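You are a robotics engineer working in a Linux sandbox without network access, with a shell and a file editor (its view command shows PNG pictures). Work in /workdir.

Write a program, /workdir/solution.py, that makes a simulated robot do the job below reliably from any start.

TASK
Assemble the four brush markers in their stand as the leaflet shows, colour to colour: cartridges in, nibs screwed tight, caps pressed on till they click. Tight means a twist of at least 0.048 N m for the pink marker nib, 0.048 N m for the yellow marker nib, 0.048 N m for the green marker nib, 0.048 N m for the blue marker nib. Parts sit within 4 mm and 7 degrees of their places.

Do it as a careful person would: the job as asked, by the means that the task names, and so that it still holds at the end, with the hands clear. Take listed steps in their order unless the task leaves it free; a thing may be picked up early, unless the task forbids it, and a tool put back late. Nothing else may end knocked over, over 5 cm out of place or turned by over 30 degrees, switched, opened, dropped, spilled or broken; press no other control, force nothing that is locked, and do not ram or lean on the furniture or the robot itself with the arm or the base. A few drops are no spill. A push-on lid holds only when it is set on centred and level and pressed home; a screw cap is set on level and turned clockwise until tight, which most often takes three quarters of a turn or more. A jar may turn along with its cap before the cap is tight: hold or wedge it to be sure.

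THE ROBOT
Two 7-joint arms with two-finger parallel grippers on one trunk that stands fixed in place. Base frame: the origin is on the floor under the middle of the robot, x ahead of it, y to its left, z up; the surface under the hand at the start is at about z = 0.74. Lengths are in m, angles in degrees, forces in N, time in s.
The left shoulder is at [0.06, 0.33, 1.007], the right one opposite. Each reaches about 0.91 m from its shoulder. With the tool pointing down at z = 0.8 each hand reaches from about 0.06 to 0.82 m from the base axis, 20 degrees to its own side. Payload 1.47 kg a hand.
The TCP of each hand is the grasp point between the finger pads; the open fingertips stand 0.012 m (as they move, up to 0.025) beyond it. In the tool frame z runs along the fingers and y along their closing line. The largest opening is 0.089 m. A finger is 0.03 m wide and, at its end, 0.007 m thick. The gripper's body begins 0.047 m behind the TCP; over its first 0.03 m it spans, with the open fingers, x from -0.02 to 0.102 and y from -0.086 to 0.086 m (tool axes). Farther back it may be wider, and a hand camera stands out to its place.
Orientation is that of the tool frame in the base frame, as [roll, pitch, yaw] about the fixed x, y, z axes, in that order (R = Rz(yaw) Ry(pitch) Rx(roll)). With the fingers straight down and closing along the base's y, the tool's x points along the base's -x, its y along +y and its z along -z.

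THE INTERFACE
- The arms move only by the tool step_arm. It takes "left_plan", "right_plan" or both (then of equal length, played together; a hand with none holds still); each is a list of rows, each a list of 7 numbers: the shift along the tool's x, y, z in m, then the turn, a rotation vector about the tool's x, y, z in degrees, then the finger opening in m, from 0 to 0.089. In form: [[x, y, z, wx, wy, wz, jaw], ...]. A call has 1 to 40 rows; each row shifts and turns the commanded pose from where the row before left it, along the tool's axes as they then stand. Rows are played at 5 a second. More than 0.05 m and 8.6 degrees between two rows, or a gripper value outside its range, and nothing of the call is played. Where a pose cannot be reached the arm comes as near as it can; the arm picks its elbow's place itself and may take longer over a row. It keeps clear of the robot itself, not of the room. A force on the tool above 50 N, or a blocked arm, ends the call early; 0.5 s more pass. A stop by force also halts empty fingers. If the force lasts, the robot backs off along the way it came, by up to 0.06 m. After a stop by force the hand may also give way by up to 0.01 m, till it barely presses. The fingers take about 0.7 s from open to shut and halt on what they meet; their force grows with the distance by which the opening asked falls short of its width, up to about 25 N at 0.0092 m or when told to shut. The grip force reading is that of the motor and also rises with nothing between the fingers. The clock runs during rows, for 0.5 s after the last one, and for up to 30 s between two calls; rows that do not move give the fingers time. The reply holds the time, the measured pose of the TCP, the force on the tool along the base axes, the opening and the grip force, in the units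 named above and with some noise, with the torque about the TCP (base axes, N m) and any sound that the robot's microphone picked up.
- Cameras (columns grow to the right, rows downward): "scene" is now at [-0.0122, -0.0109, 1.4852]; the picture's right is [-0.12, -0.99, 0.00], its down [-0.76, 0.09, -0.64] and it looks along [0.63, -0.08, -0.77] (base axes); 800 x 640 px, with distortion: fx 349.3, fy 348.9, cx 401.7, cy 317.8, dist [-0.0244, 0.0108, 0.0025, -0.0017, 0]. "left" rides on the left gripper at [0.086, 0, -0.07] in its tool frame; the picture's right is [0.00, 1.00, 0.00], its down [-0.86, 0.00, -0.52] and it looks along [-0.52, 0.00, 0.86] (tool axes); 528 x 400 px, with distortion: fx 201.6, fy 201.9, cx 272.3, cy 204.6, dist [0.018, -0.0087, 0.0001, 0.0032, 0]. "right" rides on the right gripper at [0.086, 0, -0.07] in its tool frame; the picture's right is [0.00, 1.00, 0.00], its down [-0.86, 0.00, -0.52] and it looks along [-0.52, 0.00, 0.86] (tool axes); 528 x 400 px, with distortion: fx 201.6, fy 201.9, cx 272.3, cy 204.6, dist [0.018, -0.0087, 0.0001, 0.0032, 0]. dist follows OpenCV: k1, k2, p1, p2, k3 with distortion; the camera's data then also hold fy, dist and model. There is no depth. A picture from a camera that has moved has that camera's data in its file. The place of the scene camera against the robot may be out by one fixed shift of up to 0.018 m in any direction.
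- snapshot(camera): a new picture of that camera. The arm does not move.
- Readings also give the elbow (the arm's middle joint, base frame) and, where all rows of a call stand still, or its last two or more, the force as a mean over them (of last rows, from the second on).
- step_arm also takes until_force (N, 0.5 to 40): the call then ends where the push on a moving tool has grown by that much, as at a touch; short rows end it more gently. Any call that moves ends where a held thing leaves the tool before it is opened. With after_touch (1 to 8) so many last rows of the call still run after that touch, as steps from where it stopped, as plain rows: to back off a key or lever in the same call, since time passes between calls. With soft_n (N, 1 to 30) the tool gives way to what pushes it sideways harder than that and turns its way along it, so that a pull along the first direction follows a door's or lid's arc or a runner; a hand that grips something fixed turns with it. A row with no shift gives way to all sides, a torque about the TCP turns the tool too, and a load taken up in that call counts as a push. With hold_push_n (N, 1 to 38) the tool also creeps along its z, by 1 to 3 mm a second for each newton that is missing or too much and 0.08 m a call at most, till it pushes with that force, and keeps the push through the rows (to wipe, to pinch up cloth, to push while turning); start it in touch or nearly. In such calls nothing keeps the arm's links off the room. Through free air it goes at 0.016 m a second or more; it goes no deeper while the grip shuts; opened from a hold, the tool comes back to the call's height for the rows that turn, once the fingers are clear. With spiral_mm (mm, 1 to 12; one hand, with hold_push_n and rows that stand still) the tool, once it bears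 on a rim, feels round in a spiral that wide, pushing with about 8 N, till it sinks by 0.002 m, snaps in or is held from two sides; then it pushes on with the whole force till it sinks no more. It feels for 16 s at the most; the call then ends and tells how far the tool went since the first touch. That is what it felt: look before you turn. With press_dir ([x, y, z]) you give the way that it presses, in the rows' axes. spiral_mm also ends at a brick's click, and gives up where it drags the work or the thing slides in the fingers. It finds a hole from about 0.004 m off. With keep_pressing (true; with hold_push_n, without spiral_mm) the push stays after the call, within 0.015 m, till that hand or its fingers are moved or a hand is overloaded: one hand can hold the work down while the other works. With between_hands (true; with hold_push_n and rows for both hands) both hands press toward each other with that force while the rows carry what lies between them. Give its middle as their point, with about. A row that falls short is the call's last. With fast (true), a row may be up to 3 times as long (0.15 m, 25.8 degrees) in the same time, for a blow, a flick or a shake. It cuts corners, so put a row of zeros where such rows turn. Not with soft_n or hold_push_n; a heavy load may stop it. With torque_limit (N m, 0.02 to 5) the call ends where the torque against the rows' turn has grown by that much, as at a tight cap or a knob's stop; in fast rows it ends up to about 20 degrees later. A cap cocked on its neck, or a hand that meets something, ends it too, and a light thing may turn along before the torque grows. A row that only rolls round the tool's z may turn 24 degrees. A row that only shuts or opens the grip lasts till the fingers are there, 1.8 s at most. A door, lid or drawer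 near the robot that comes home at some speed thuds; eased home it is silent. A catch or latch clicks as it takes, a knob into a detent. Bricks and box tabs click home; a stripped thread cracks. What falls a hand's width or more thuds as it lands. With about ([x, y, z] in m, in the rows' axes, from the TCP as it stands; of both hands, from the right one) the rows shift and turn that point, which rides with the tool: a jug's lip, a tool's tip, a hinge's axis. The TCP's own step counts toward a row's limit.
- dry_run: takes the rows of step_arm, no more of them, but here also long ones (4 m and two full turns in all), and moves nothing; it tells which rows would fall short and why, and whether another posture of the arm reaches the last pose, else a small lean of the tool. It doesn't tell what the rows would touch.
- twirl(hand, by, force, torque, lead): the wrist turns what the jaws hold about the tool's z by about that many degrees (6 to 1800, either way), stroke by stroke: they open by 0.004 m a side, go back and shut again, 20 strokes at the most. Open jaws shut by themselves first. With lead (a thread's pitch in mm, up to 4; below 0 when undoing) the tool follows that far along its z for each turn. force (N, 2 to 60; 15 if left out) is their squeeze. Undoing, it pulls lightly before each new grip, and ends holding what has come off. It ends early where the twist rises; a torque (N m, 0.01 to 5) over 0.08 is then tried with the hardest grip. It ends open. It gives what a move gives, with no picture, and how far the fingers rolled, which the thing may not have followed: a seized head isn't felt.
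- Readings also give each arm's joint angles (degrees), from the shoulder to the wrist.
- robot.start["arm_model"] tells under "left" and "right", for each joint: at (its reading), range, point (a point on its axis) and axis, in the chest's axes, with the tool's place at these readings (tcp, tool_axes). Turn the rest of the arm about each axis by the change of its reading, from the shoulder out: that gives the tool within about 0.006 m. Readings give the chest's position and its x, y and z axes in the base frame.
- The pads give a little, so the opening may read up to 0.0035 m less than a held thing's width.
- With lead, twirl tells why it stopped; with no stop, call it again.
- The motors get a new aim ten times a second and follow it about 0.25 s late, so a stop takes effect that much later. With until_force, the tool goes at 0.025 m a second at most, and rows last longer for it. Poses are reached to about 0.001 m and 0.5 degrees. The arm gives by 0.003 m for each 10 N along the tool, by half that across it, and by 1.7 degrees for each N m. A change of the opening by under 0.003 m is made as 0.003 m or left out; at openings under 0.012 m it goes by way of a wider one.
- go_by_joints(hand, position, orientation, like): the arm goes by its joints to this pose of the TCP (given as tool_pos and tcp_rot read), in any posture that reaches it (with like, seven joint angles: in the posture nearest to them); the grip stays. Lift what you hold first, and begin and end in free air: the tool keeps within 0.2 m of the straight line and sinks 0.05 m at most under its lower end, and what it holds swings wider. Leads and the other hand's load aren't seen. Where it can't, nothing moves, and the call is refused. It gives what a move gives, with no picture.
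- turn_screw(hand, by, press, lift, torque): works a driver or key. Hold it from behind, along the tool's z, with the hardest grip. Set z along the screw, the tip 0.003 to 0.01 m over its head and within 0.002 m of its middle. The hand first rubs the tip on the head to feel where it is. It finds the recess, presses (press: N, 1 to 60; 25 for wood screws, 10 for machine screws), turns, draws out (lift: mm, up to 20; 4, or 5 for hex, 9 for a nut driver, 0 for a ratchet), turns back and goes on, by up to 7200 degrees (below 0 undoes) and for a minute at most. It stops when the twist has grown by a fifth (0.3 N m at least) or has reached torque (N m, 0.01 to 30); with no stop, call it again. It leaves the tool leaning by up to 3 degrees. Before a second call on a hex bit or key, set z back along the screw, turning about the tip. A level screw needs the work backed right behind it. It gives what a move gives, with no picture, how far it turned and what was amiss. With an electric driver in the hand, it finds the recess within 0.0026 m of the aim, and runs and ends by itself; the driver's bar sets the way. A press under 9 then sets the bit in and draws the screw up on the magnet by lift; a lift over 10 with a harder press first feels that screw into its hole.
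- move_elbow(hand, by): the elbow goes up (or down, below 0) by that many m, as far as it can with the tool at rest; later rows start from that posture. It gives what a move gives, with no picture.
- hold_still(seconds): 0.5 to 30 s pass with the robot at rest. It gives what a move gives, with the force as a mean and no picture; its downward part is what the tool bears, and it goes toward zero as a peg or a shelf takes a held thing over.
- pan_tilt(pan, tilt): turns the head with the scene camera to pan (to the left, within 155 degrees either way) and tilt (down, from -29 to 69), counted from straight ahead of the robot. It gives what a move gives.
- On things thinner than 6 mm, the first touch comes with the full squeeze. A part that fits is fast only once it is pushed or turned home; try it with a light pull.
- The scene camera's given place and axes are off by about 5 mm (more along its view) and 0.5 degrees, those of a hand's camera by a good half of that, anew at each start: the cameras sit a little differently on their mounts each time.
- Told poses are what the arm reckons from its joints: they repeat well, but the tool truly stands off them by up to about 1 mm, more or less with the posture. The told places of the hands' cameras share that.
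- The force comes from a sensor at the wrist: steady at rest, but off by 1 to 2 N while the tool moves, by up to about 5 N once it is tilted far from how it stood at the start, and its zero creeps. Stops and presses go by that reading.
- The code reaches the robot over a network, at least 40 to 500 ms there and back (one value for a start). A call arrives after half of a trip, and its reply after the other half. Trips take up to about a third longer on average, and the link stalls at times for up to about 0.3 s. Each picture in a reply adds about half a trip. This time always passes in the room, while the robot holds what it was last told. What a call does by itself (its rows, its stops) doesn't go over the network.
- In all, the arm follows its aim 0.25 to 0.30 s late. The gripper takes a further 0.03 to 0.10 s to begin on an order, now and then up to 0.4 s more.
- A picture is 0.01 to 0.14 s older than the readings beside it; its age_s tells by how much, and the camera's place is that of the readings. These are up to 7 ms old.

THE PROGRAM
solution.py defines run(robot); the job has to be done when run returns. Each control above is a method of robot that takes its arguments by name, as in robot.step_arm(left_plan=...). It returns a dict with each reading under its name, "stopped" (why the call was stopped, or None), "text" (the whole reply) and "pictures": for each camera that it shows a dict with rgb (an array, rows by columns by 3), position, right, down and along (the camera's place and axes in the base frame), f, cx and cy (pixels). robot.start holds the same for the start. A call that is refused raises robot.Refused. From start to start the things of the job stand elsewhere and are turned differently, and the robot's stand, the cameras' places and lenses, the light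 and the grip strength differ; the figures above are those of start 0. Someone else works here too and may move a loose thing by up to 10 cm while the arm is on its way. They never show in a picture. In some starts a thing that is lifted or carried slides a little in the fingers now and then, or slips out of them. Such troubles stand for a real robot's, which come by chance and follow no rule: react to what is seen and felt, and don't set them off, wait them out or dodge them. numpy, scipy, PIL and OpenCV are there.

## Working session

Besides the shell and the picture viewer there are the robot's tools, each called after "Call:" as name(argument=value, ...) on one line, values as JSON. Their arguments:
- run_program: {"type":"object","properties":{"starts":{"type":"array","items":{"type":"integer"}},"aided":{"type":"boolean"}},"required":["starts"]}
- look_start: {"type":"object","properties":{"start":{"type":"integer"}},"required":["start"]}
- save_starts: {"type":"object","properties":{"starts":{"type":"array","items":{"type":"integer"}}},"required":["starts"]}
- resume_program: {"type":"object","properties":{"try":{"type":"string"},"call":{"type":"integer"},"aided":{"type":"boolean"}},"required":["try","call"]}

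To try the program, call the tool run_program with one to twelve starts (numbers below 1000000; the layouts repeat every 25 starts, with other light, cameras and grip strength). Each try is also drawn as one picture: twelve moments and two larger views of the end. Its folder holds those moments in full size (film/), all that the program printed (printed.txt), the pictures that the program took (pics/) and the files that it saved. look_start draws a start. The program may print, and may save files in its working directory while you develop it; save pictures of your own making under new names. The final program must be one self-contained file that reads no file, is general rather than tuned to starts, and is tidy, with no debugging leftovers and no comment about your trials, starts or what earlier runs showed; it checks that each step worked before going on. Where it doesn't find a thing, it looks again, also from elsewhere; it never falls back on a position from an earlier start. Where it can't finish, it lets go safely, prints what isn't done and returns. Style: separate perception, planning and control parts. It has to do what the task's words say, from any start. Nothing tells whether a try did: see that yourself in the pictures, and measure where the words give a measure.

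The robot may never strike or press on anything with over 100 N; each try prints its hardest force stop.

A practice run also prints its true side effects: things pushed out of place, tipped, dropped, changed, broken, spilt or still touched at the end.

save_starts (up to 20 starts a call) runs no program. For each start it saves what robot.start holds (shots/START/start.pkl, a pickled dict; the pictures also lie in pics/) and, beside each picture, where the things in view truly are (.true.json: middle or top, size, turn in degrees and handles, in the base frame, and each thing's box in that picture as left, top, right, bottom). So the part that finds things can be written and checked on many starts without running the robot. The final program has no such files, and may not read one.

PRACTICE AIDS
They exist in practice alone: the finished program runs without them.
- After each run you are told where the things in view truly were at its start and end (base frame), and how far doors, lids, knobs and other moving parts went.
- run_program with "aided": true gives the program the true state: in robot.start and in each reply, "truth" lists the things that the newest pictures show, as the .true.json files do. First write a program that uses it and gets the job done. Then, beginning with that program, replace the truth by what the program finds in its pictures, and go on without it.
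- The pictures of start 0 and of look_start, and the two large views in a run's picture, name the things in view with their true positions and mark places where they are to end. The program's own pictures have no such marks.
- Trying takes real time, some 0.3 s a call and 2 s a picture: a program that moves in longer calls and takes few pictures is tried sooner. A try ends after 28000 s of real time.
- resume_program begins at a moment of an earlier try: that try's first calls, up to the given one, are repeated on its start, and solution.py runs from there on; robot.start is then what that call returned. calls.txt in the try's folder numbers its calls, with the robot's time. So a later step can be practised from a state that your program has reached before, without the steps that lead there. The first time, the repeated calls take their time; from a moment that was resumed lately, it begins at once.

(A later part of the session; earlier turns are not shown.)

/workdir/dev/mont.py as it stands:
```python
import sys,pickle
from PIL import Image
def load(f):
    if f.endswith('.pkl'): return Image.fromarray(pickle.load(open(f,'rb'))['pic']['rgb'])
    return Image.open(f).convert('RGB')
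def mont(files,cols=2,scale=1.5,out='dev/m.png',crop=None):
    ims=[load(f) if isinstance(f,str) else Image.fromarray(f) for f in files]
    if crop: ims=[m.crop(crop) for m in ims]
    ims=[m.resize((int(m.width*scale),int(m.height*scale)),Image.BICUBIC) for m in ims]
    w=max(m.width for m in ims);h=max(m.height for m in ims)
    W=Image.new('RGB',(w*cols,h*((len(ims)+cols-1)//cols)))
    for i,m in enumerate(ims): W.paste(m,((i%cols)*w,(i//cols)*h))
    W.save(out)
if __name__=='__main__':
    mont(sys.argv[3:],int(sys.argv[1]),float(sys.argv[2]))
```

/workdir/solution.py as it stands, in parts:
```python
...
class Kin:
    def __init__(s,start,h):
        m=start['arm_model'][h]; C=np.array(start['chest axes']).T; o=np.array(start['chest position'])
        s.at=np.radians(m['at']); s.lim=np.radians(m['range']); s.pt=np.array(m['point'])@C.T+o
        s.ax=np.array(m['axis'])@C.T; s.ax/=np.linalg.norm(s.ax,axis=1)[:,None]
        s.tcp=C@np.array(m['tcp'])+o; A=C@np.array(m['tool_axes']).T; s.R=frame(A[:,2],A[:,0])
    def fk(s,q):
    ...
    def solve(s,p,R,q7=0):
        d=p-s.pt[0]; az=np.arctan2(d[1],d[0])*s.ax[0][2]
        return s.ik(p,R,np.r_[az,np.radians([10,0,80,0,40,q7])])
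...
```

View /workdir/dev/m.png

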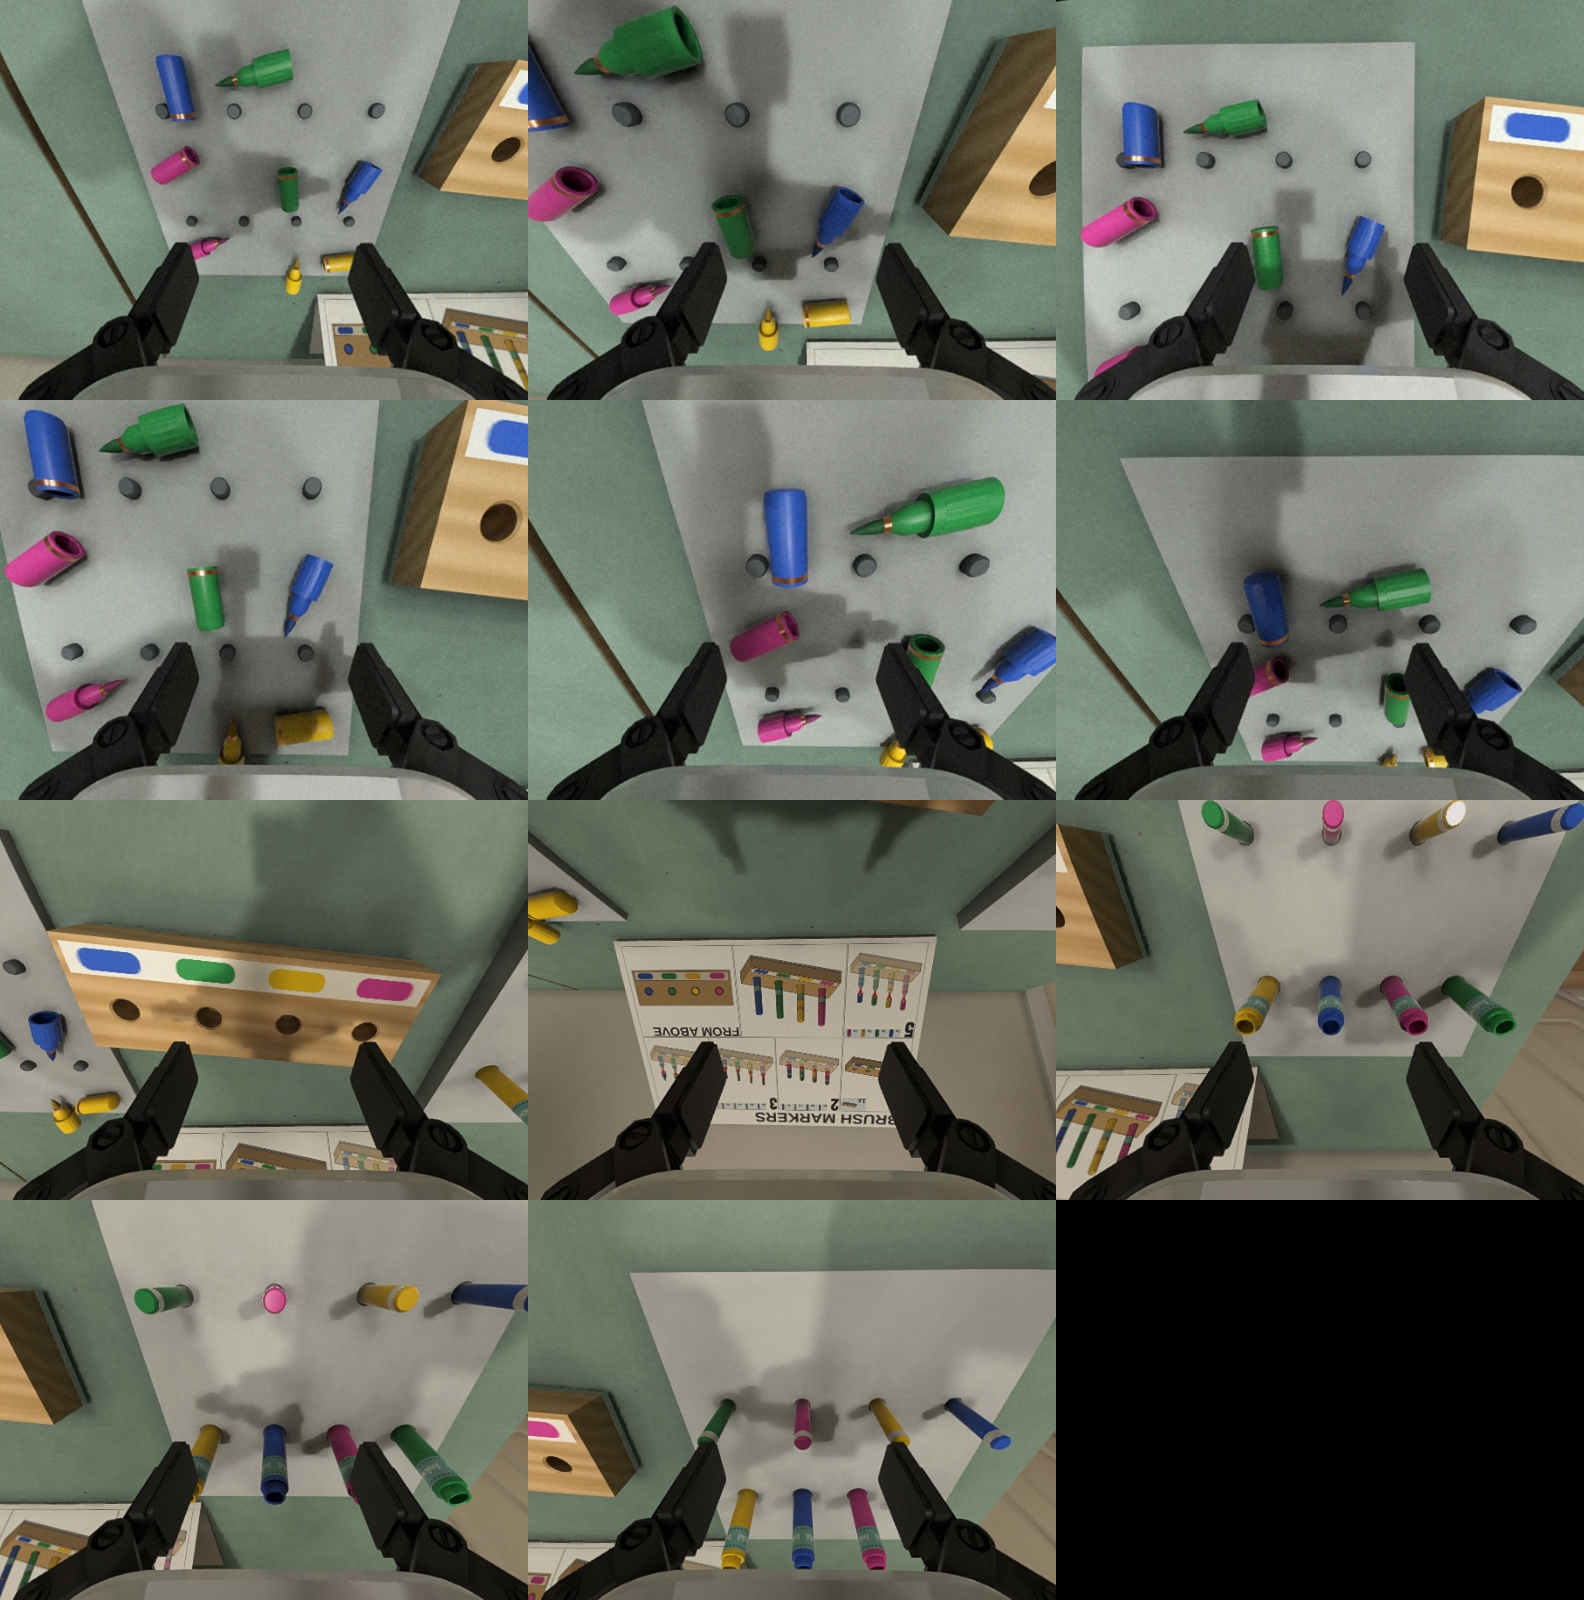

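```bash
cd /workdir && grep -h -A1 "goj" runs/00[5-9]*/log.txt runs/01*/log.txt | head -50; grep -n "go_by" -B1 -A1 runs/011_start0/calls.txt | cut -c1-220 | head -70
python3 - <<'E'
import pickle,numpy as np
np.set_printoptions(precision=2,suppress=True,linewidth=200)
for s in range(25):
    d=pickle.load(open(f'shots/{s}/start.pkl','rb'))
    print(s,np.array(d['left_tool_pos']),np.array(d['left_tcp_rot']).round(),np.array(d['left_joint angles']).round(),np.array(d['right_tool_pos']),np.array(d['right_joint angles']).round(),d['head pan, tilt'])
E
```

```text
goj [  91.29  -97.84 -120.38  163.87  -32.76  -17.43  -88.45]
   got [91.0, -98.2, -120.6, 163.7, -33.2, -16.9, -88.3] [ 0.   -0.4   0.1   0.17 -0.11  0.2 ]
goj [ 51.16  -5.3   -0.34 119.68  -5.29  34.87   9.31]
   got [47.5, -5.3, 3.3, 119.7, -4.8, 34.8, 9.0] [-0.5  -0.4   0.1  -0.01 -0.13 -0.05]
--
goj [  -0.4    29.47    0.2    90.67   -0.43   51.85 -171.98]
   got [-1.1, 29.6, 1.2, 90.4, -1.2, 52.1, -171.5] [ 0.4   0.43  0.3  -0.13  0.07  0.14]
--
goj [  30.09   -2.14    9.8   141.49 -138.61   48.16  154.55]
--
goj [  1.89  -6.6    1.88 118.74   0.24  67.84 -16.33]
   got [3.0, -6.5, 0.8, 118.6, 0.1, 68.0, -16.5] [ 0.4  -0.6   0.3  -0.03  0.09  0.2 ]
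87-87 101.0 s step_arm
88:88 104.1 s go_by_joints
89:89 108.1 s go_by_joints
90-90 109.3 s step_arm
--
102-102 122.2 s step_arm
103:103 125.3 s go_by_joints
104-104 126.5 s step_arm
--
143-143 165.1 s step_arm
144:144 167.5 s go_by_joints
145-145 169.6 s step_arm
0 [0.46 0.05 1.  ] [ 180.    0. -180.] [  27.    2.    8.  110.   -0.   68. -145.] [ 0.4  -0.29  1.1 ] [  76.  -43.  -44.  118.  -29.   96. -142.] [-6.9, 50.3]
1 [0.43 0.17 1.04] [-180.    0. -180.] [  40.  -15.  -14.  119.   -4.   75. -153.] [ 0.42 -0.27  1.04] [  86.  -48.  -54.  124.  -37.   90. -136.] [-0.2, 47.1]
2 [0.46 0.04 1.  ] [180.   0. 180.] [  24.    4.   13.  106.   -1.   69. -143.] [ 0.37 -0.28  1.07] [  72.  -48.  -40.  127.  -28.   93. -139.] [-2.9, 53.5]
3 [0.38 0.07 1.09] [ 180.    0. -180.] [  40.  -13.   -1.  111.   -0.   82. -142.] [ 0.44 -0.37  1.05] [-60. -26.  43. 121.  18.  80. 157.] [-6.0, 48.0]
4 [0.44 0.13 1.06] [ 180.   -0. -180.] [  61.  -11.  -31.  111.   -6.   78. -148.] [ 0.42 -0.27  1.06] [  87.  -46.  -52.  120.  -35.   92. -136.] [1.8, 48.7]
5 [0.49 0.03 1.07] [-180.    0.  180.] [  16.   10.   21.   87.   -4.   83. -143.] [ 0.41 -0.32  1.08] [  59.  -37.  -41.  121.  -23.   88. -156.] [-1.7, 54.3]
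6 [0.37 0.13 1.09] [-180.    0.  180.] [  61.  -24.  -22.  118.   -9.   85. -139.] [ 0.48 -0.23  1.  ] [ 104.  -45.  -69.  119.  -42.   83. -132.] [7.3, 53.3]
7 [0.39 0.06 1.09] [180.   0. 180.] [  36.  -10.    3.  107.    0.   83. -141.] [ 0.46 -0.39  1.07] [-61. -20.  43. 114.  14.  81. 158.] [-6.9, 50.4]
8 [0.37 0.12 1.09] [ 180.    0. -180.] [  61.  -21.  -21.  115.   -8.   84. -139.] [ 0.41 -0.21  1.03] [  79.  -33.  -48.  125.  -24.   80. -139.] [1.5, 46.3]
9 [0.44 0.15 1.05] [-180.    0. -180.] [  40.  -12.  -13.  115.   -3.   77. -152.] [ 0.43 -0.17  1.07] [  84.  -25.  -49.  114.  -19.   84. -140.] [-0.7, 52.1]
10 [0.45 0.1  1.04] [ 180.   -0. -180.] [  28.   -5.    2.  110.    0.   75. -150.] [ 0.49 -0.32  1.02] [  74.  -23.  -64.  117.  -21.   74. -162.] [-1.1, 36.6]
11 [0.37 0.13 1.09] [ 180.    0. -180.] [  61.  -22.  -22.  116.   -8.   85. -139.] [ 0.34 -0.62  1.1 ] [-54. -15.   8. 110.   2.  84. 133.] [3.6, 49.8]
12 [0.45 0.09 1.  ] [-180.    0. -180.] [  28.   -2.    3.  114.    0.   68. -148.] [ 0.37 -0.27  1.08] [  73.  -46.  -40.  124.  -28.   94. -139.] [-3.1, 48.5]
13 [0.45 0.12 0.99] [-180.    0. -180.] [  51.   -8.  -22.  120.   -3.   67. -149.] [ 0.4  -0.23  1.04] [  77.  -38.  -46.  127.  -26.   82. -138.] [5.8, 52.1]
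14 [0.42 0.19 1.02] [180.   0. 180.] [  39.  -17.  -15.  125.   -5.   72. -154.] [ 0.42 -0.2   1.06] [  81.  -31.  -47.  120.  -22.   83. -139.] [0.7, 50.7]
15 [0.38 0.09 1.06] [-180.    0. -180.] [  50.  -15.  -11.  116.   -3.   78. -140.] [ 0.41 -0.21  1.08] [  79.  -34.  -44.  118.  -23.   88. -139.] [0.8, 48.0]
16 [0.46 0.04 1.  ] [ 180.    0. -180.] [  26.    4.   10.  108.   -1.   68. -144.] [ 0.39 -0.31  1.08] [  77.  -52.  -46.  122.  -34.   98. -140.] [-5.6, 52.0]
17 [0.48 0.09 1.06] [ 180.    0. -180.] [  22.    2.    8.   99.   -0.   79. -150.] [ 0.31 -0.64  1.04] [-49. -15.  -2. 121.  -1.  74. 129.] [-4.2, 47.7]
18 [0.45 0.12 1.04] [-180.    0. -180.] [  41.   -8.  -12.  113.   -2.   75. -150.] [ 0.4  -0.24  1.07] [  76.  -39.  -44.  123.  -26.   88. -139.] [-0.2, 48.6]
19 [0.36 0.16 1.09] [180.   0. 180.] [  62.  -29.  -24.  121.  -11.   85. -138.] [ 0.48 -0.3   1.03] [  70.  -22.  -57.  118.  -19.   76. -161.] [2.6, 53.4]
20 [0.45 0.12 1.02] [-180.    0. -180.] [  52.   -8.  -22.  117.   -3.   70. -149.] [ 0.42 -0.33  1.05] [-65. -39.  48. 124.  28.  85. 154.] [-3.7, 51.3]
21 [0.49 0.08 1.  ] [180.   0. 180.] [  12.    4.   19.  108.   -2.   68. -148.] [ 0.42 -0.33  1.07] [-65. -39.  46. 122.  27.  88. 153.] [-6.9, 50.7]
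22 [0.42 0.19 1.07] [-180.    0. -180.] [  38.  -18.  -15.  118.   -5.   79. -154.] [ 0.47 -0.26  1.  ] [  97.  -46.  -66.  121.  -42.   84. -135.] [3.9, 52.6]
23 [0.38 0.09 1.08] [-180.    0. -180.] [  50.  -15.  -11.  114.   -3.   81. -140.] [ 0.48 -0.31  1.03] [  68.  -24.  -56.  118.  -20.   77. -160.] [-0.6, 46.3]
24 [0.39 0.04 1.09] [ 180.    0. -180.] [  37.   -7.    4.  104.    0.   83. -139.] [ 0.41 -0.31  1.06] [  78.  -48.  -50.  123.  -35.   93. -142.] [-5.1, 38.9]
```

```bash
cd /workdir && python3 dev/mont.py 5 0.4 $(for s in $(seq 0 24); do ls shots/$s/pics/*scene.png; done)
```

```text
(no output)
```

View /workdir/dev/m.png

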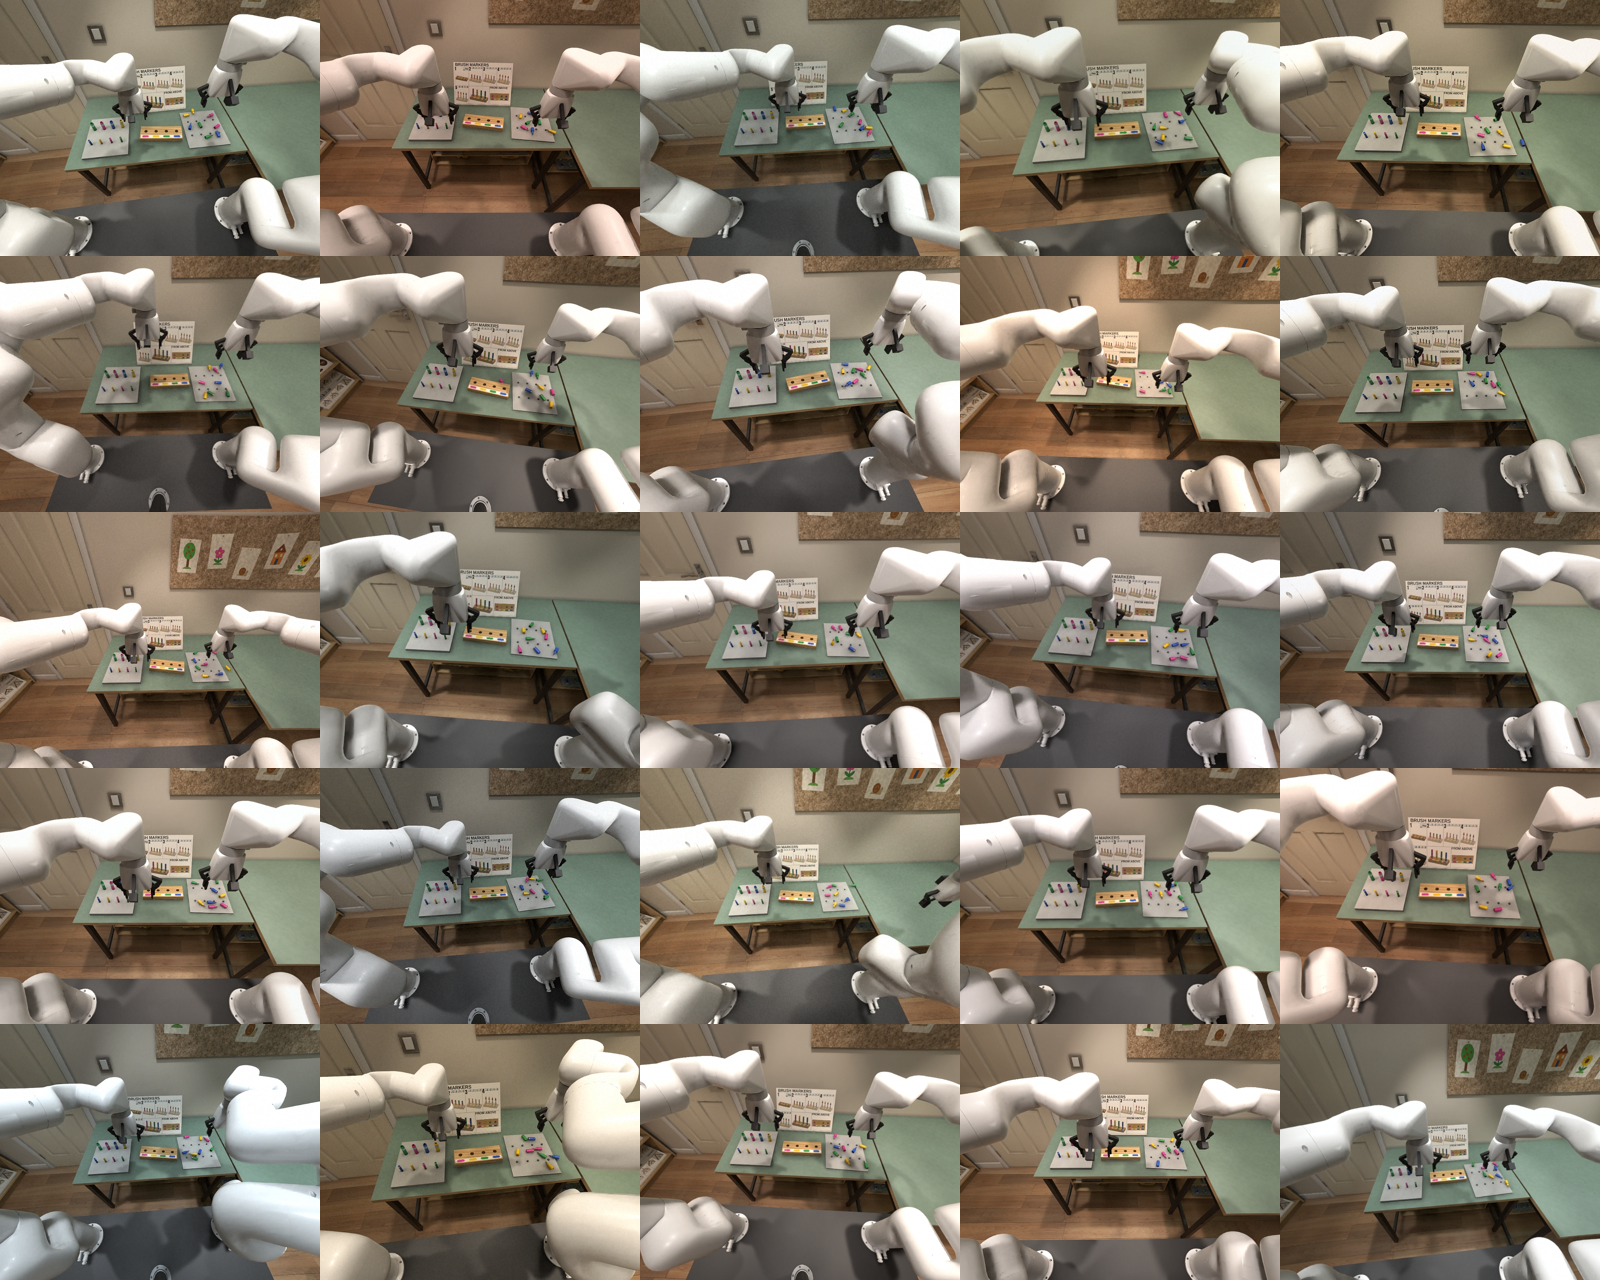

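```bash
mkdir -p /workdir/src && cd /workdir
cat > src/10_model.py <<'E'
"""Assemble four brush markers in their stand: barrels, cartridges, nibs, caps.

The file has four parts: the shapes of the things and of the hand, perception,
planning and control. Lengths are in metres and angles in degrees; a pose is a
4 x 4 matrix in the base frame.
"""
import itertools
from dataclasses import dataclass, field, replace

import cv2
import numpy as np
from scipy import ndimage
from scipy.spatial.transform import Rotation

# =============================================================================
# Geometry and shapes
# =============================================================================

MM = 0.001
UP = np.array([0.0, 0.0, 1.0])
HANDS = ("left", "right")
COLOURS = ("pink", "yellow", "green", "blue")

TABLE_Z = 0.74
STAND_SIZE = np.array([260, 96, 38]) * MM
STAND_TOP = TABLE_Z + STAND_SIZE[2]
HOLE_FLOOR = STAND_TOP - 26 * MM
HOLE_RADIUS = 10.25 * MM
HOLE_PITCH = 64 * MM
HOLE_BEHIND_MIDDLE = 8 * MM
LABEL_BEFORE_HOLE = 40.5 * MM


class Setback(Exception):
    """A step did not work out; the job may try it again."""


def unit(v):
    v = np.asarray(v, float)
    return v / np.linalg.norm(v, axis=-1, keepdims=True)


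def dot(a, b):
    return np.sum(a * b, axis=-1)


def heading(azimuth):
    a = np.radians(azimuth)
    return np.stack([np.cos(a), np.sin(a), np.zeros_like(a)], axis=-1)


def azimuth_of(v):
    return np.degrees(np.arctan2(v[..., 1], v[..., 0]))


def angle_between(a, b):
    return np.degrees(np.arccos(np.clip(dot(unit(a), unit(b)), -1, 1)))


def turn(vector):
    """Rotation matrix of a rotation vector."""
    return Rotation.from_rotvec(vector, degrees=True).as_matrix()


def frame(z, x):
    """Axes with the given z, and with x as near to the given one as can be."""
    z, x = np.broadcast_arrays(unit(z), np.asarray(x, float))
    x = unit(x - z * dot(x, z)[..., None])
    return np.stack([x, np.cross(z, x), z], axis=-1)


def leaning(azimuth, tilt):
    """Tool axes with the fingers tilted from straight down toward an azimuth, camera uppermost."""
    out, t = heading(azimuth), np.radians(tilt)[..., None]
    return frame(out * np.sin(t) - UP * np.cos(t), out * np.cos(t) + UP * np.sin(t))


def make_pose(position, axes=np.eye(3)):
    position, axes = np.asarray(position, float), np.asarray(axes, float)
    pose = np.zeros(np.broadcast_shapes(position.shape[:-1], axes.shape[:-2]) + (4, 4))
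    pose[..., :3, :3], pose[..., :3, 3], pose[..., 3, 3] = axes, position, 1
    return pose


def shifted(pose, vector):
    return make_pose(pose[..., :3, 3] + vector, pose[..., :3, :3])


def transform(pose, points):
    """Points (n, 3) given in the frame of one pose or of many, in the outer frame."""
    return points @ np.swapaxes(pose[..., :3, :3], -1, -2) + pose[..., None, :3, 3]


class Box:
    def __init__(self, pose, size):
        self.pose, self.half = pose, np.asarray(size, float) / 2
        self.centre, self.bound = pose[:3, 3], np.linalg.norm(self.half)

    @classmethod
    def between(cls, low, high):
        low, high = np.asarray(low, float), np.asarray(high, float)
        return cls(make_pose((low + high) / 2), np.abs(high - low))

    def placed(self, pose):
        return Box(pose @ self.pose, 2 * self.half)

    def distance(self, points):
        out = np.abs((points - self.centre) @ self.pose[:3, :3]) - self.half
        return np.linalg.norm(np.maximum(out, 0), axis=-1) + np.minimum(out.max(axis=-1), 0)

    def skin(self, spacing):
        """Points on the faces, no farther apart than the spacing."""
        ticks = [np.linspace(-1, 1, int(np.ceil(2 * h / spacing)) + 1) for h in self.half]
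        grid = np.array(list(itertools.product(*ticks)))
        return transform(self.pose, grid[np.abs(grid).max(axis=1) == 1] * self.half)


class Rod:
    def __init__(self, start, end, radius):
        self.centre, self.axis = (start + end) / 2, unit(end - start)
        self.half, self.radius = np.linalg.norm(end - start) / 2, radius
        self.bound = np.hypot(self.half, radius)

    def distance(self, points):
        v = points - self.centre
        along = v @ self.axis
        across = np.sqrt(np.maximum(dot(v, v) - along ** 2, 0)) - self.radius
        along = np.abs(along) - self.half
        outside = np.hypot(np.maximum(along, 0), np.maximum(across, 0))
        return outside + np.minimum(np.maximum(along, across), 0)


class Ball:
    def __init__(self, centre, radius):
        self.centre, self.bound = centre, radius

    def distance(self, points):
        return np.linalg.norm(points - self.centre, axis=-1) - self.bound


@dataclass(frozen=True, eq=False)
class Kind:
    """A kind of part: a solid of revolution. Stations count from the end that goes in first."""
    name: str
    sections: np.ndarray    # rows of (first station, last station, first radius, last radius)
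    band: tuple             # stations of the ring or label that is not of the part's colour
    grip: tuple             # stations between which the fingers may take it
    seat: float             # height of its foot in the finished marker
    mouth: float            # height of its foot where it begins to go in

    @property
    def length(self):
        return self.sections[-1, 1]

    @property
    def radius(self):
        return self.sections[0, 2]

    def radius_at(self, stations):
        return np.interp(stations, self.sections[:, :2].ravel(), self.sections[:, 2:].ravel())


def define_kind(name, sections, band, grip, seat, mouth):
    return Kind(name, np.array(sections) * MM, tuple(np.array(band) * MM), tuple(np.array(grip) * MM),
                HOLE_FLOOR + seat * MM, HOLE_FLOOR + mouth * MM)


BARREL = define_kind("barrel", [(0, 75, 9.75, 9.75), (75, 83, 7.5, 7.5)],
                     band=(50, 68), grip=(0, 75), seat=0, mouth=26)
CARTRIDGE = define_kind("cartridge", [(0, 62, 5.25, 5.25)],
                        band=(52, 57), grip=(0, 62), seat=36, mouth=83)
NIB = define_kind("nib", [(0, 26, 9.75, 9.75), (26, 34, 6.75, 6.75), (34, 41, 6.75, 3.5),
                          (41, 47, 3.3, 3.2), (47, 59, 3.2, 0.5)],
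                  band=(41, 44.5), grip=(0, 26), seat=76, mouth=83)
CAP = define_kind("cap", [(0, 43, 9.9, 9.25)],
                  band=(2, 5), grip=(0, 43), seat=102, mouth=110)
KINDS = (BARREL, CARTRIDGE, NIB, CAP)


@dataclass(frozen=True, eq=False)
class Part:
    kind: Kind
    colour: str
    foot: np.ndarray
    axis: np.ndarray

    def __str__(self):
        return f"{self.colour} {self.kind.name}"

    def at(self, stations):
        return self.foot + np.multiply.outer(stations, self.axis)

    @property
    def middle(self):
        return self.at(self.kind.length / 2)

    @property
    def tilt(self):
        return angle_between(self.axis, UP)

    @property
    def lowest(self):
        sink = self.kind.sections[:, 2:].ravel() * np.sqrt(max(0.0, 1 - self.axis[2] ** 2))
        return (self.at(self.kind.sections[:, :2].ravel())[:, 2] - sink).min()

    def placed(self, pose):
        return replace(self, foot=pose[:3, :3] @ self.foot + pose[:3, 3], axis=pose[:3, :3] @ self.axis)

    def solids(self):
        return [Rod(self.at(s0), self.at(s1), max(r0, r1)) for s0, s1, r0, r1 in self.kind.sections]


@dataclass(eq=False)
class Stand:
    """The stand. Its x runs along the row of holes and its y from the labels to the holes."""
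    pose: np.ndarray    # of the middle of the row of holes, on the top face
    order: tuple        # the colours of the labels along x

    def hole(self, colour):
        return self.pose[:3, 3] + self.pose[:3, 0] * HOLE_PITCH * (self.order.index(colour) - 1.5)

    def label(self, colour):
        return self.hole(colour) - self.pose[:3, 1] * LABEL_BEFORE_HOLE

    def solid(self):
        return Box(self.pose @ make_pose([0, -HOLE_BEHIND_MIDDLE, -STAND_SIZE[2] / 2]), STAND_SIZE)


# The hand, in the tool frame.
JAW_OPEN = 0.089
PAD_HALF_WIDTH = 15.5 * MM
PAD_LENGTH = 39 * MM
CAMERA_POSE = make_pose([0.086, 0, -0.07], frame([-0.517, 0, 0.856], [0, 1, 0]))


def fingertip(jaw):
    """How far the fingertips stand beyond the TCP; they swing on 55 mm links."""
    return (55 * np.sqrt(1 - (jaw / 0.110 - 0.149) ** 2) - 30.8) * MM


def finger_boxes(jaw):
    """Per finger: its tip, its pad and the linkage behind, which widens in steps."""
    tip = fingertip(jaw) / MM
    steps = [(15.5, 0, 7, tip, tip - 8), (15.5, 0, 12, tip - 8, tip - 39), (15, 2, 26, tip - 39, tip - 50),
             (15, 4, 36, tip - 50, tip - 58), (19, 4, 44, tip - 58, -95)]
    return [[Box.between(np.array([-x, side * (jaw / MM / 2 + y0), z0]) * MM,
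                         np.array([x, side * (jaw / MM / 2 + y1), z1]) * MM) for side in (-1, 1)]
            for x, y0, y1, z0, z1 in steps]


PALM = Box.between(np.array([-22, -52, -47]) * MM, np.array([34, 52, -100]) * MM)
MOTOR = Box.between(np.array([-39, -52, -100]) * MM, np.array([39, 52, -150]) * MM)
CAMERA_BODY = Box.between(np.array([72, -14, -62]) * MM, np.array([103, 14, -95]) * MM)
CAMERA_STALK = Box.between(np.array([34, -8, -85]) * MM, np.array([80, 8, -120]) * MM)


def hand_boxes(jaw):
    return [box for pair in finger_boxes(jaw) for box in pair] + [PALM, MOTOR, CAMERA_BODY, CAMERA_STALK]
E
cat > src/30_planning.py <<'E'
# =============================================================================
# Planning
# =============================================================================

FAR = 0.04               # clearances are not measured beyond this
TRAVEL_CLEARANCE = 0.015
LINK_SLACK = 0.01        # the links keep this much more room than the hand


class Chain:
    """Kinematics of one arm; every method works on many postures at once."""

    SEEDS = np.array([[0, 10, 0, 80, 0, 40, 0], [0, 30, 0, 110, 0, -40, 0],
                      [-20, 30, 30, 120, -110, 85, 0], [20, 30, -30, 120, 110, 85, 0],
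                      [20, 30, 30, 120, -110, 85, 0], [-20, 30, -30, 120, 110, 85, 0]], float)

    def __init__(self, start, hand):
        model = start["arm_model"][hand]
        chest = make_pose(start["chest position"], np.array(start["chest axes"]).T)
        self.zero, self.range = np.array(model["at"]), np.array(model["range"])
        self.points = transform(chest, np.array(model["point"]))
        self.axes = unit(np.array(model["axis"]) @ chest[:3, :3].T)
        tool_axes = np.array(model["tool_axes"])
        self.tool = chest @ make_pose(model["tcp"], frame(tool_axes[2], tool_axes[0]))
        self.skews = np.cross(np.eye(3), self.axes[:, None])
        self.shoulder = self.points[0]

    def forward(self, q):
        """The tool's pose, and a point on the axis of each joint with that axis."""
        angles = np.radians(np.atleast_2d(q) - self.zero)[:, :, None, None]
        turns = np.eye(3) + np.sin(angles) * self.skews + (1 - np.cos(angles)) * (self.skews @ self.skews)
        axes, offset = np.broadcast_to(np.eye(3), (len(turns), 3, 3)), 0.0
        points, directions = [], []
        for i in range(7):
            points.append(axes @ self.points[i] + offset)
            directions.append(axes @ self.axes[i])
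            axes = axes @ turns[:, i]
            offset = points[i] - axes @ self.points[i]
        return make_pose(offset, axes) @ self.tool, np.stack(points, 1), np.stack(directions, 1)

    def refine(self, poses, q):
        """Postures near q that reach the poses, and whether they do.

        Six joints set the TCP and the direction of the fingers; the last one then sets the roll.
        """
        q = np.array(np.broadcast_to(q, (len(poses), 7)), float)
        low, high = self.range[:, 0] + 4, self.range[:, 1] - 4
        active = np.arange(len(q))
        for _ in range(40):
            tool, points, axes = self.forward(q[active])
            goal = poses[active]
            error = np.concatenate([goal[:, :3, 3] - tool[:, :3, 3],
                                    0.2 * (goal[:, :3, 2] - tool[:, :3, 2])], axis=1)
            off = np.linalg.norm(error, axis=1) > 0.2 * MM
            active = active[off]
            if not len(active):
                break
            tool, points, axes = tool[off], points[off, :6], axes[off, :6]
            jacobian = np.concatenate([np.cross(axes, tool[:, None, :3, 3] - points),
                                       0.2 * np.cross(axes, tool[:, None, :3, 2])], axis=2)
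            normal = jacobian @ jacobian.transpose(0, 2, 1) + 2e-4 * np.eye(6)
            step = np.degrees(np.linalg.solve(normal, jacobian @ error[off, :, None])[..., 0])
            step *= np.minimum(1, 20 / (np.abs(step).max(axis=1, keepdims=True) + 1e-9))
            q[active, :6] = np.clip(q[active, :6] + step, low[:6], high[:6])
        tool, _, axes = self.forward(q)
        have, want = tool[:, :3, 0], poses[:, :3, 0]
        roll = np.degrees(np.arctan2(dot(np.cross(have, want), axes[:, 6]), dot(have, want)))
        q[:, 6] = (q[:, 6] + roll + 180) % 360 - 180
        reached = (q[:, 6] > low[6]) & (q[:, 6] < high[6])
        reached[active] = False
        return q, reached

    def postures(self, poses, current):
        """Postures from several seeds that reach the poses, with the index of the pose of each."""
        seeds = np.tile(np.vstack([self.SEEDS, current]), (len(poses), 1, 1))
        wrists = poses[:, :3, 3] - 0.25 * poses[:, :3, 2] - self.shoulder
        seeds[:, :-1, 0] += azimuth_of(wrists)[:, None] * self.axes[0, 2]
        index = np.repeat(np.arange(len(poses)), seeds.shape[1])
        q, reached = self.refine(poses[index], seeds.reshape(-1, 7))
        return q[reached], index[reached]

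    def strain(self, q):
        """How unhandy postures are: near a joint's limit, stretched out or with the elbow low."""
        room = np.minimum(q - self.range[:, 0], self.range[:, 1] - q)
        _, points, _ = self.forward(q)
        stretch = np.linalg.norm(points[:, 4] - self.shoulder, axis=1)
        return (np.sum(np.clip(1 - room / 20, 0, 1) ** 2, axis=1) * 3 + np.clip((stretch - 0.60) / 0.03, 0, None) ** 2
                + np.clip((self.shoulder[2] + 0.1 - points[:, 3, 2]) / 0.1, 0, None) ** 2)

    def links(self, q):
        """The tool's pose, and balls that cover the arm up to the hand: their centres and radii."""
        tool, points, axes = self.forward(q)
        shoulder, upper, elbow, wrist, flange = (points[:, i] for i in (0, 2, 3, 4, 6))
        bend = wrist + axes[:, 4] * dot(elbow - wrist, axes[:, 4])[:, None] * 0.75
        housing = flange - 0.1 * tool[:, :3, 2]
        spans = [(shoulder, upper, 0.075), (elbow, bend, 0.07), (bend, wrist, 0.055), (housing, flange, 0.047)]
        centres = [a + (b - a) * k for a, b, _ in spans for k in (0, 0.25, 0.5, 0.75, 1)] + [wrist]
        radii = [radius for _, _, radius in spans for _ in range(5)] + [0.065]
        return tool, np.stack(centres, axis=1), np.array(radii)

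    def solids(self, q, jaw):
        tool, centres, radii = self.links(q)
        return [Ball(c, r) for c, r in zip(centres[0], radii)] + [b.placed(tool[0]) for b in hand_boxes(jaw)]


def clearance(solids, points, radii=0.0):
    """For each set of points (n, m, 3), the least distance of balls round them from the solids."""
    flat = points.reshape(-1, 3)
    radii = np.broadcast_to(radii, points.shape[:-1]).ravel()
    least = np.full(len(flat), FAR)
    low, high, reach = flat.min(axis=0), flat.max(axis=0), radii.max() + FAR
    squares = dot(flat, flat)
    for solid in solids:
        centre, limit = solid.centre, solid.bound + reach
        if np.linalg.norm(centre - np.clip(centre, low, high)) < limit:
            near = np.flatnonzero(squares - 2 * flat @ centre < limit ** 2 - centre @ centre)
            least[near] = np.minimum(least[near], solid.distance(flat[near]) - radii[near])
    return least.reshape(points.shape[:-1]).min(axis=-1)


@functools.lru_cache(maxsize=64)
def hand_points(jaw, fine):
    """Points on the hand's surface; fine ones lie close enough to miss no stud or nib tip."""
    boxes = hand_boxes(jaw)
    spacings = [4 * MM] * 2 + [6 * MM] * 2 + [9 * MM] * 4 + [16 * MM] * 2 + [22 * MM] * 4
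    return np.vstack([box.skin(spacing if fine else 28 * MM) for box, spacing in zip(boxes, spacings)])


def hand_clearance(solids, poses, jaw, fine=True):
    return clearance(solids, transform(poses, hand_points(round(jaw, 3), fine)))


def load_clearance(solids, poses, load):
    """Clearance of a part that is given in the tool frame."""
    stations = np.linspace(0, load.kind.length, 7)
    return clearance(solids, transform(poses, load.at(stations)), load.kind.radius_at(stations))


@dataclass(eq=False)
class Reach:
    """A way for the arm to work at a pose: it travels to the posture above it and sinks from there."""
    pose: np.ndarray
    posture: np.ndarray
    above: np.ndarray
    cost: float


class Planner:
    """Plans for one arm among fixed obstacles."""

    def __init__(self, chain, posture, solids):
        self.chain, self.posture, self.solids = chain, posture, solids

    def arm_clearance(self, q, jaw, load=None):
        tool, centres, radii = self.chain.links(q)
        room = np.minimum(clearance(self.solids, centres[:, 2:], radii[2:]),
                          hand_clearance(self.solids, tool, jaw, fine=False))
        return room if load is None else np.minimum(room, load_clearance(self.solids, tool, load))

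    def best_reach(self, poses, costs, rise=0.0, origin=None):
        """The cheapest way to one of the poses that also reaches the pose risen by so much, or None."""
        origin = self.posture if origin is None else origin
        if not len(poses):
            return None
        q, index = self.chain.postures(poses, origin)
        if not len(q):
            return None
        above, good = self.chain.refine(shifted(poses[index], rise * UP), q)
        good &= np.abs(above - q).max(axis=1) < 10 + 400 * rise
        _, centres, radii = self.chain.links(q)
        room = clearance(self.solids, centres[:, 2:], radii[2:])
        total = (np.asarray(costs)[index] + np.maximum(self.chain.strain(q), self.chain.strain(above))
                 + np.linalg.norm(above - origin, axis=1) / 200 + 2 * np.clip(1 - room / 0.025, 0, 1))
        total[~good | (room < LINK_SLACK)] = np.inf
        best = np.argmin(total)
        return Reach(poses[index[best]], q[best], above[best], total[best]) if np.isfinite(total[best]) else None

    def look(self, target, distance, jaw, aside=0.0, tilt=20.0):
        """A reach that has the target in the clear part of the hand camera's picture, or None."""
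        outward = azimuth_of(target - self.chain.shoulder)
        turns, tilts = (g.ravel() for g in np.meshgrid([0, -25, 25, -60, 60], tilt + np.array([0, -15, 15, 30, 45])))
        sight = unit(np.array([-0.25, aside / distance, 1.0]))
        axes = leaning(outward + turns, tilts)
        poses = make_pose(target - axes @ (CAMERA_POSE[:3, 3] + distance * sight), axes)
        free = hand_clearance(self.solids, poses, jaw, fine=False) > TRAVEL_CLEARANCE + 3 * MM
        return self.best_reach(poses[free], (np.abs(turns) / 40 + np.abs(tilts - tilt) / 10)[free])

    def leg_is_free(self, start, end, jaw, load, ends):
        """Whether the straight way between two postures is clear; a load also keeps near the line of the ends."""
        steps = int(np.abs(end - start).max() / 2.5) + 2
        q = start + np.linspace(0, 1, steps)[:, None] * (end - start)
        places = self.chain.forward(q)[0][:, :3, 3]
        if load is not None:
            line = (ends[1] - ends[0])[:2]
            along = np.clip((places - ends[0])[:, :2] @ line / (line @ line + 1e-9), 0, 1)
            if np.linalg.norm((places - ends[0])[:, :2] - np.outer(along, line), axis=1).max() > 0.1:
                return False
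        from_ends = np.linalg.norm(places[:, None] - ends, axis=2).min(axis=1)
        needed = np.minimum(TRAVEL_CLEARANCE, 3 * MM + 0.3 * from_ends)
        return all(np.all(self.arm_clearance(q[k::3], jaw, load) > needed[k::3]) for k in range(min(3, steps)))

    def route(self, goal, jaw, load=None):
        """Postures that lead to the goal posture by straight legs, or None."""
        ends = np.array([self.posture, goal])
        tools = self.chain.forward(ends)[0]
        places = tools[:, :3, 3]

        def is_free(stops):
            stops = [self.posture, *stops]
            return all(self.leg_is_free(a, b, jaw, load, places) for a, b in zip(stops, stops[1:]))

        def raised(share, rise, inward):
            """A posture on the way that has the tool over the straight line, raised and drawn in."""
            q = self.posture + share * (goal - self.posture)
            tool = self.chain.forward(q)[0]
            place = places[0] + share * (places[1] - places[0])
            tool[0, :3, 3] = place + rise * UP + inward * unit(self.chain.shoulder - place)
            q_new, reached = self.chain.refine(tool, q)
            return q_new[0] if reached[0] and abs(q_new[0, 6] - q[6]) < 90 else None

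        if is_free([goal]):
            return [goal]
        for shares in ([0.5], [0.15, 0.85], [0, 0.5, 1], [0, 0.25, 0.5, 0.75, 1]):
            for rise, inward in itertools.product((0.03, 0.07, 0.12, 0.18), (0, 0.05, 0.09)):
                stops = [raised(share, rise, inward) for share in shares]
                if all(q is not None for q in stops) and is_free(stops + [goal]):
                    return stops + [goal]
        return None
E
sed -i 's/^import itertools/import functools\nimport itertools/' src/10_model.py
cat > src/40_control.py <<'E'
# =============================================================================
# Control
# =============================================================================

class Rig:
    """The robot with its latest readings."""

    def __init__(self, robot):
        self.robot, self.readings = robot, robot.start

    def call(self, control, **arguments):
        try:
            self.readings = getattr(self.robot, control)(**arguments)
        except self.robot.Refused as refusal:
            raise Setback(f"{control} was refused: {refusal}") from refusal
        return self.readings

    def picture(self, camera):
        return self.robot.snapshot(camera=camera)["pictures"][camera]


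class Arm:
    """Moves of one arm and its hand."""

    def __init__(self, rig, hand):
        self.rig, self.hand = rig, hand
        self.chain = Chain(rig.robot.start, hand)
        self.jaw = JAW_OPEN
        self.load = None    # the part in the fingers, in the tool frame

    def reading(self, name):
        return np.array(self.rig.readings[f"{self.hand}_{name}"])

    @property
    def pose(self):
        axes = Rotation.from_euler("xyz", self.reading("tcp_rot"), degrees=True).as_matrix()
        return make_pose(self.reading("tool_pos"), axes)

    @property
    def posture(self):
        return self.reading("joint angles")

    @property
    def width(self):
        return float(self.reading("width"))

    def play(self, rows, **options):
        """Play rows of shifts and turns at the present jaw; tells whether the call was stopped."""
        plan = [[float(x) for x in (*row, self.jaw)] for row in rows]
        for first in range(0, len(plan), 40):
            reply = self.rig.call("step_arm", **{f"{self.hand}_plan": plan[first:first + 40]}, **options)
            if reply["stopped"]:
                return True
        return False

    def move_by(self, shift, rotation=np.zeros(3), speed=0.15, rest=0, **options):
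        """Shift along a straight line and turn, both in base axes; tells whether it was stopped."""
        count = int(max(np.linalg.norm(shift) / (speed / 5), np.linalg.norm(rotation) / 7)) + 1
        axes = self.pose[:3, :3]
        step = axes.T @ rotation / count
        rows = [(*((axes @ turn(step * k)).T @ shift / count), *step) for k in range(count)]
        return self.play(rows + [np.zeros(6)] * rest, **options)

    def move_to(self, pose, **options):
        now = self.pose
        rotation = Rotation.from_matrix(pose[:3, :3] @ now[:3, :3].T).as_rotvec(degrees=True)
        return self.move_by(pose[:3, 3] - now[:3, 3], rotation, **options)

    def set_jaw(self, jaw):
        self.jaw = jaw
        self.play([np.zeros(6)])

    def go_to_posture(self, goal, splits=3):
        """Go straight by the joints, in two halves where the robot will not do it at once."""
        tool = self.chain.forward(goal)[0][0]
        angles = Rotation.from_matrix(tool[:3, :3]).as_euler("xyz", degrees=True)
        try:
            reply = self.rig.call("go_by_joints", hand=self.hand, position=tool[:3, 3].tolist(),
                                  orientation=angles.tolist(), like=goal.tolist())
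        except Setback:
            if not splits:
                raise
            self.go_to_posture((self.posture + goal) / 2, splits - 1)
            self.go_to_posture(goal, splits - 1)
        else:
            if reply["stopped"]:
                raise Setback(f"the {self.hand} arm was stopped on its way: {reply['stopped']}")
E
cat > dev/build.py <<'E'
import sys,glob
src='\n\n'.join(open(f).read() for f in sorted(glob.glob('/workdir/src/*.py')))
open('/workdir/dev/sol.py','w').write(src)
for h in sys.argv[1:]: src+='\n\n'+open(h).read()
open('/workdir/solution.py','w').write(src)
compile(src,'solution.py','exec')
E
python3 dev/build.py && cd dev && python3 - <<'E'
import pickle,time,json
from sol import *
np.set_printoptions(precision=3,suppress=True,linewidth=200)
st=pickle.load(open('../shots/0/start.pkl','rb'))
for h in HANDS:
    c=Chain(st,h); q=np.array(st[h+'_joint angles'])
    print(c.forward(q)[0][0][:3,3],st[h+'_tool_pos'])
    s=1 if h=='left' else -1
    table=[Box.between([0.25,-1,.5],[1.5,1,.74])]
    P=Planner(c,q,table)
    t=time.time()
    r=P.best_reach(make_pose([.33,.52*s,1.03],leaning(np.array([20.*s]),np.array([10.]))),[0]); print(r.posture,r.cost,time.time()-t)
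    t=time.time(); print(P.route(r.posture,.089),time.time()-t)
    t=time.time(); r=P.look(np.array([.53,-.08,.778]),.2,.089); print(r.posture,r.pose[:3,3],r.cost,time.time()-t)
print(len(hand_points(.03,True)),len(hand_points(.03,False)))
c=Chain(st,'left'); q=np.array([29,50,34,118,-127,96,152.]); tool,ce,ra=c.links(q); print(tool[0],np.c_[ce[0],ra,ce[0][:,2]-ra-.74],c.strain(q[None]))
print(json.load(open(glob.glob('../shots/0/pics/*scene.true.json')[0])) if 0 else '')
E
```

```text
[0.46  0.053 0.995] [0.4604, 0.0527, 0.9952]
[-40.431 -37.613   2.733 142.055   5.221  66.095 -19.877] 0.7556309104588795 0.003253459930419922
[array([-40.431, -37.613,   2.733, 142.055,   5.221,  66.095, -19.877])] 0.0048885345458984375
[ 41.146   9.73   -0.02  127.61    0.013  22.659  -0.02 ] [ 0.471 -0.029  0.882] 0.7696314543690153 0.013652563095092773
[ 0.401 -0.286  1.101] [0.4012, -0.286, 1.1008]
[-15.456 -39.526 -16.81  141.903  -9.769  66.688  -6.351] 0.8576936430827798 0.0027060508728027344
[array([-15.456, -39.526, -16.81 , 141.903,  -9.769,  66.688,  -6.351])] 0.0040209293365478516
[ 50.278  -6.41  -22.993 146.636  -6.568  19.358   4.828] [ 0.461 -0.116  0.882] 0.8846857794159184 0.015189409255981445
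962 320
[[ 0.088  0.083  0.993  0.513]
 [ 0.013 -0.997  0.082 -0.053]
 [ 0.996  0.006 -0.089  0.799]
 [ 0.     0.     0.     1.   ]] [[ 0.06   0.33   1.007  0.075  0.192]
 [ 0.109  0.303  1.054  0.075  0.239]
 [ 0.158  0.276  1.101  0.075  0.286]
 [ 0.207  0.249  1.148  0.075  0.333]
 [ 0.256  0.221  1.195  0.075  0.38 ]
 [ 0.266  0.182  1.162  0.07   0.352]
 [ 0.277  0.159  1.149  0.07   0.339]
 [ 0.287  0.135  1.136  0.07   0.326]
 [ 0.297  0.112  1.122  0.07   0.312]
 [ 0.307  0.088  1.109  0.07   0.299]
 [ 0.307  0.088  1.109  0.055  0.314]
 [ 0.298  0.057  1.054  0.055  0.259]
 [ 0.289  0.026  0.998  0.055  0.203]
 [ 0.28  -0.006  0.943  0.055  0.148]
 [ 0.271 -0.037  0.888  0.055  0.093]
 [ 0.265 -0.073  0.821  0.047  0.034]
 [ 0.29  -0.071  0.819  0.047  0.032]
 [ 0.314 -0.069  0.817  0.047  0.03 ]
 [ 0.339 -0.067  0.815  0.047  0.028]
 [ 0.364 -0.065  0.812  0.047  0.025]
 [ 0.271 -0.037  0.888  0.065  0.083]] [0.]
```

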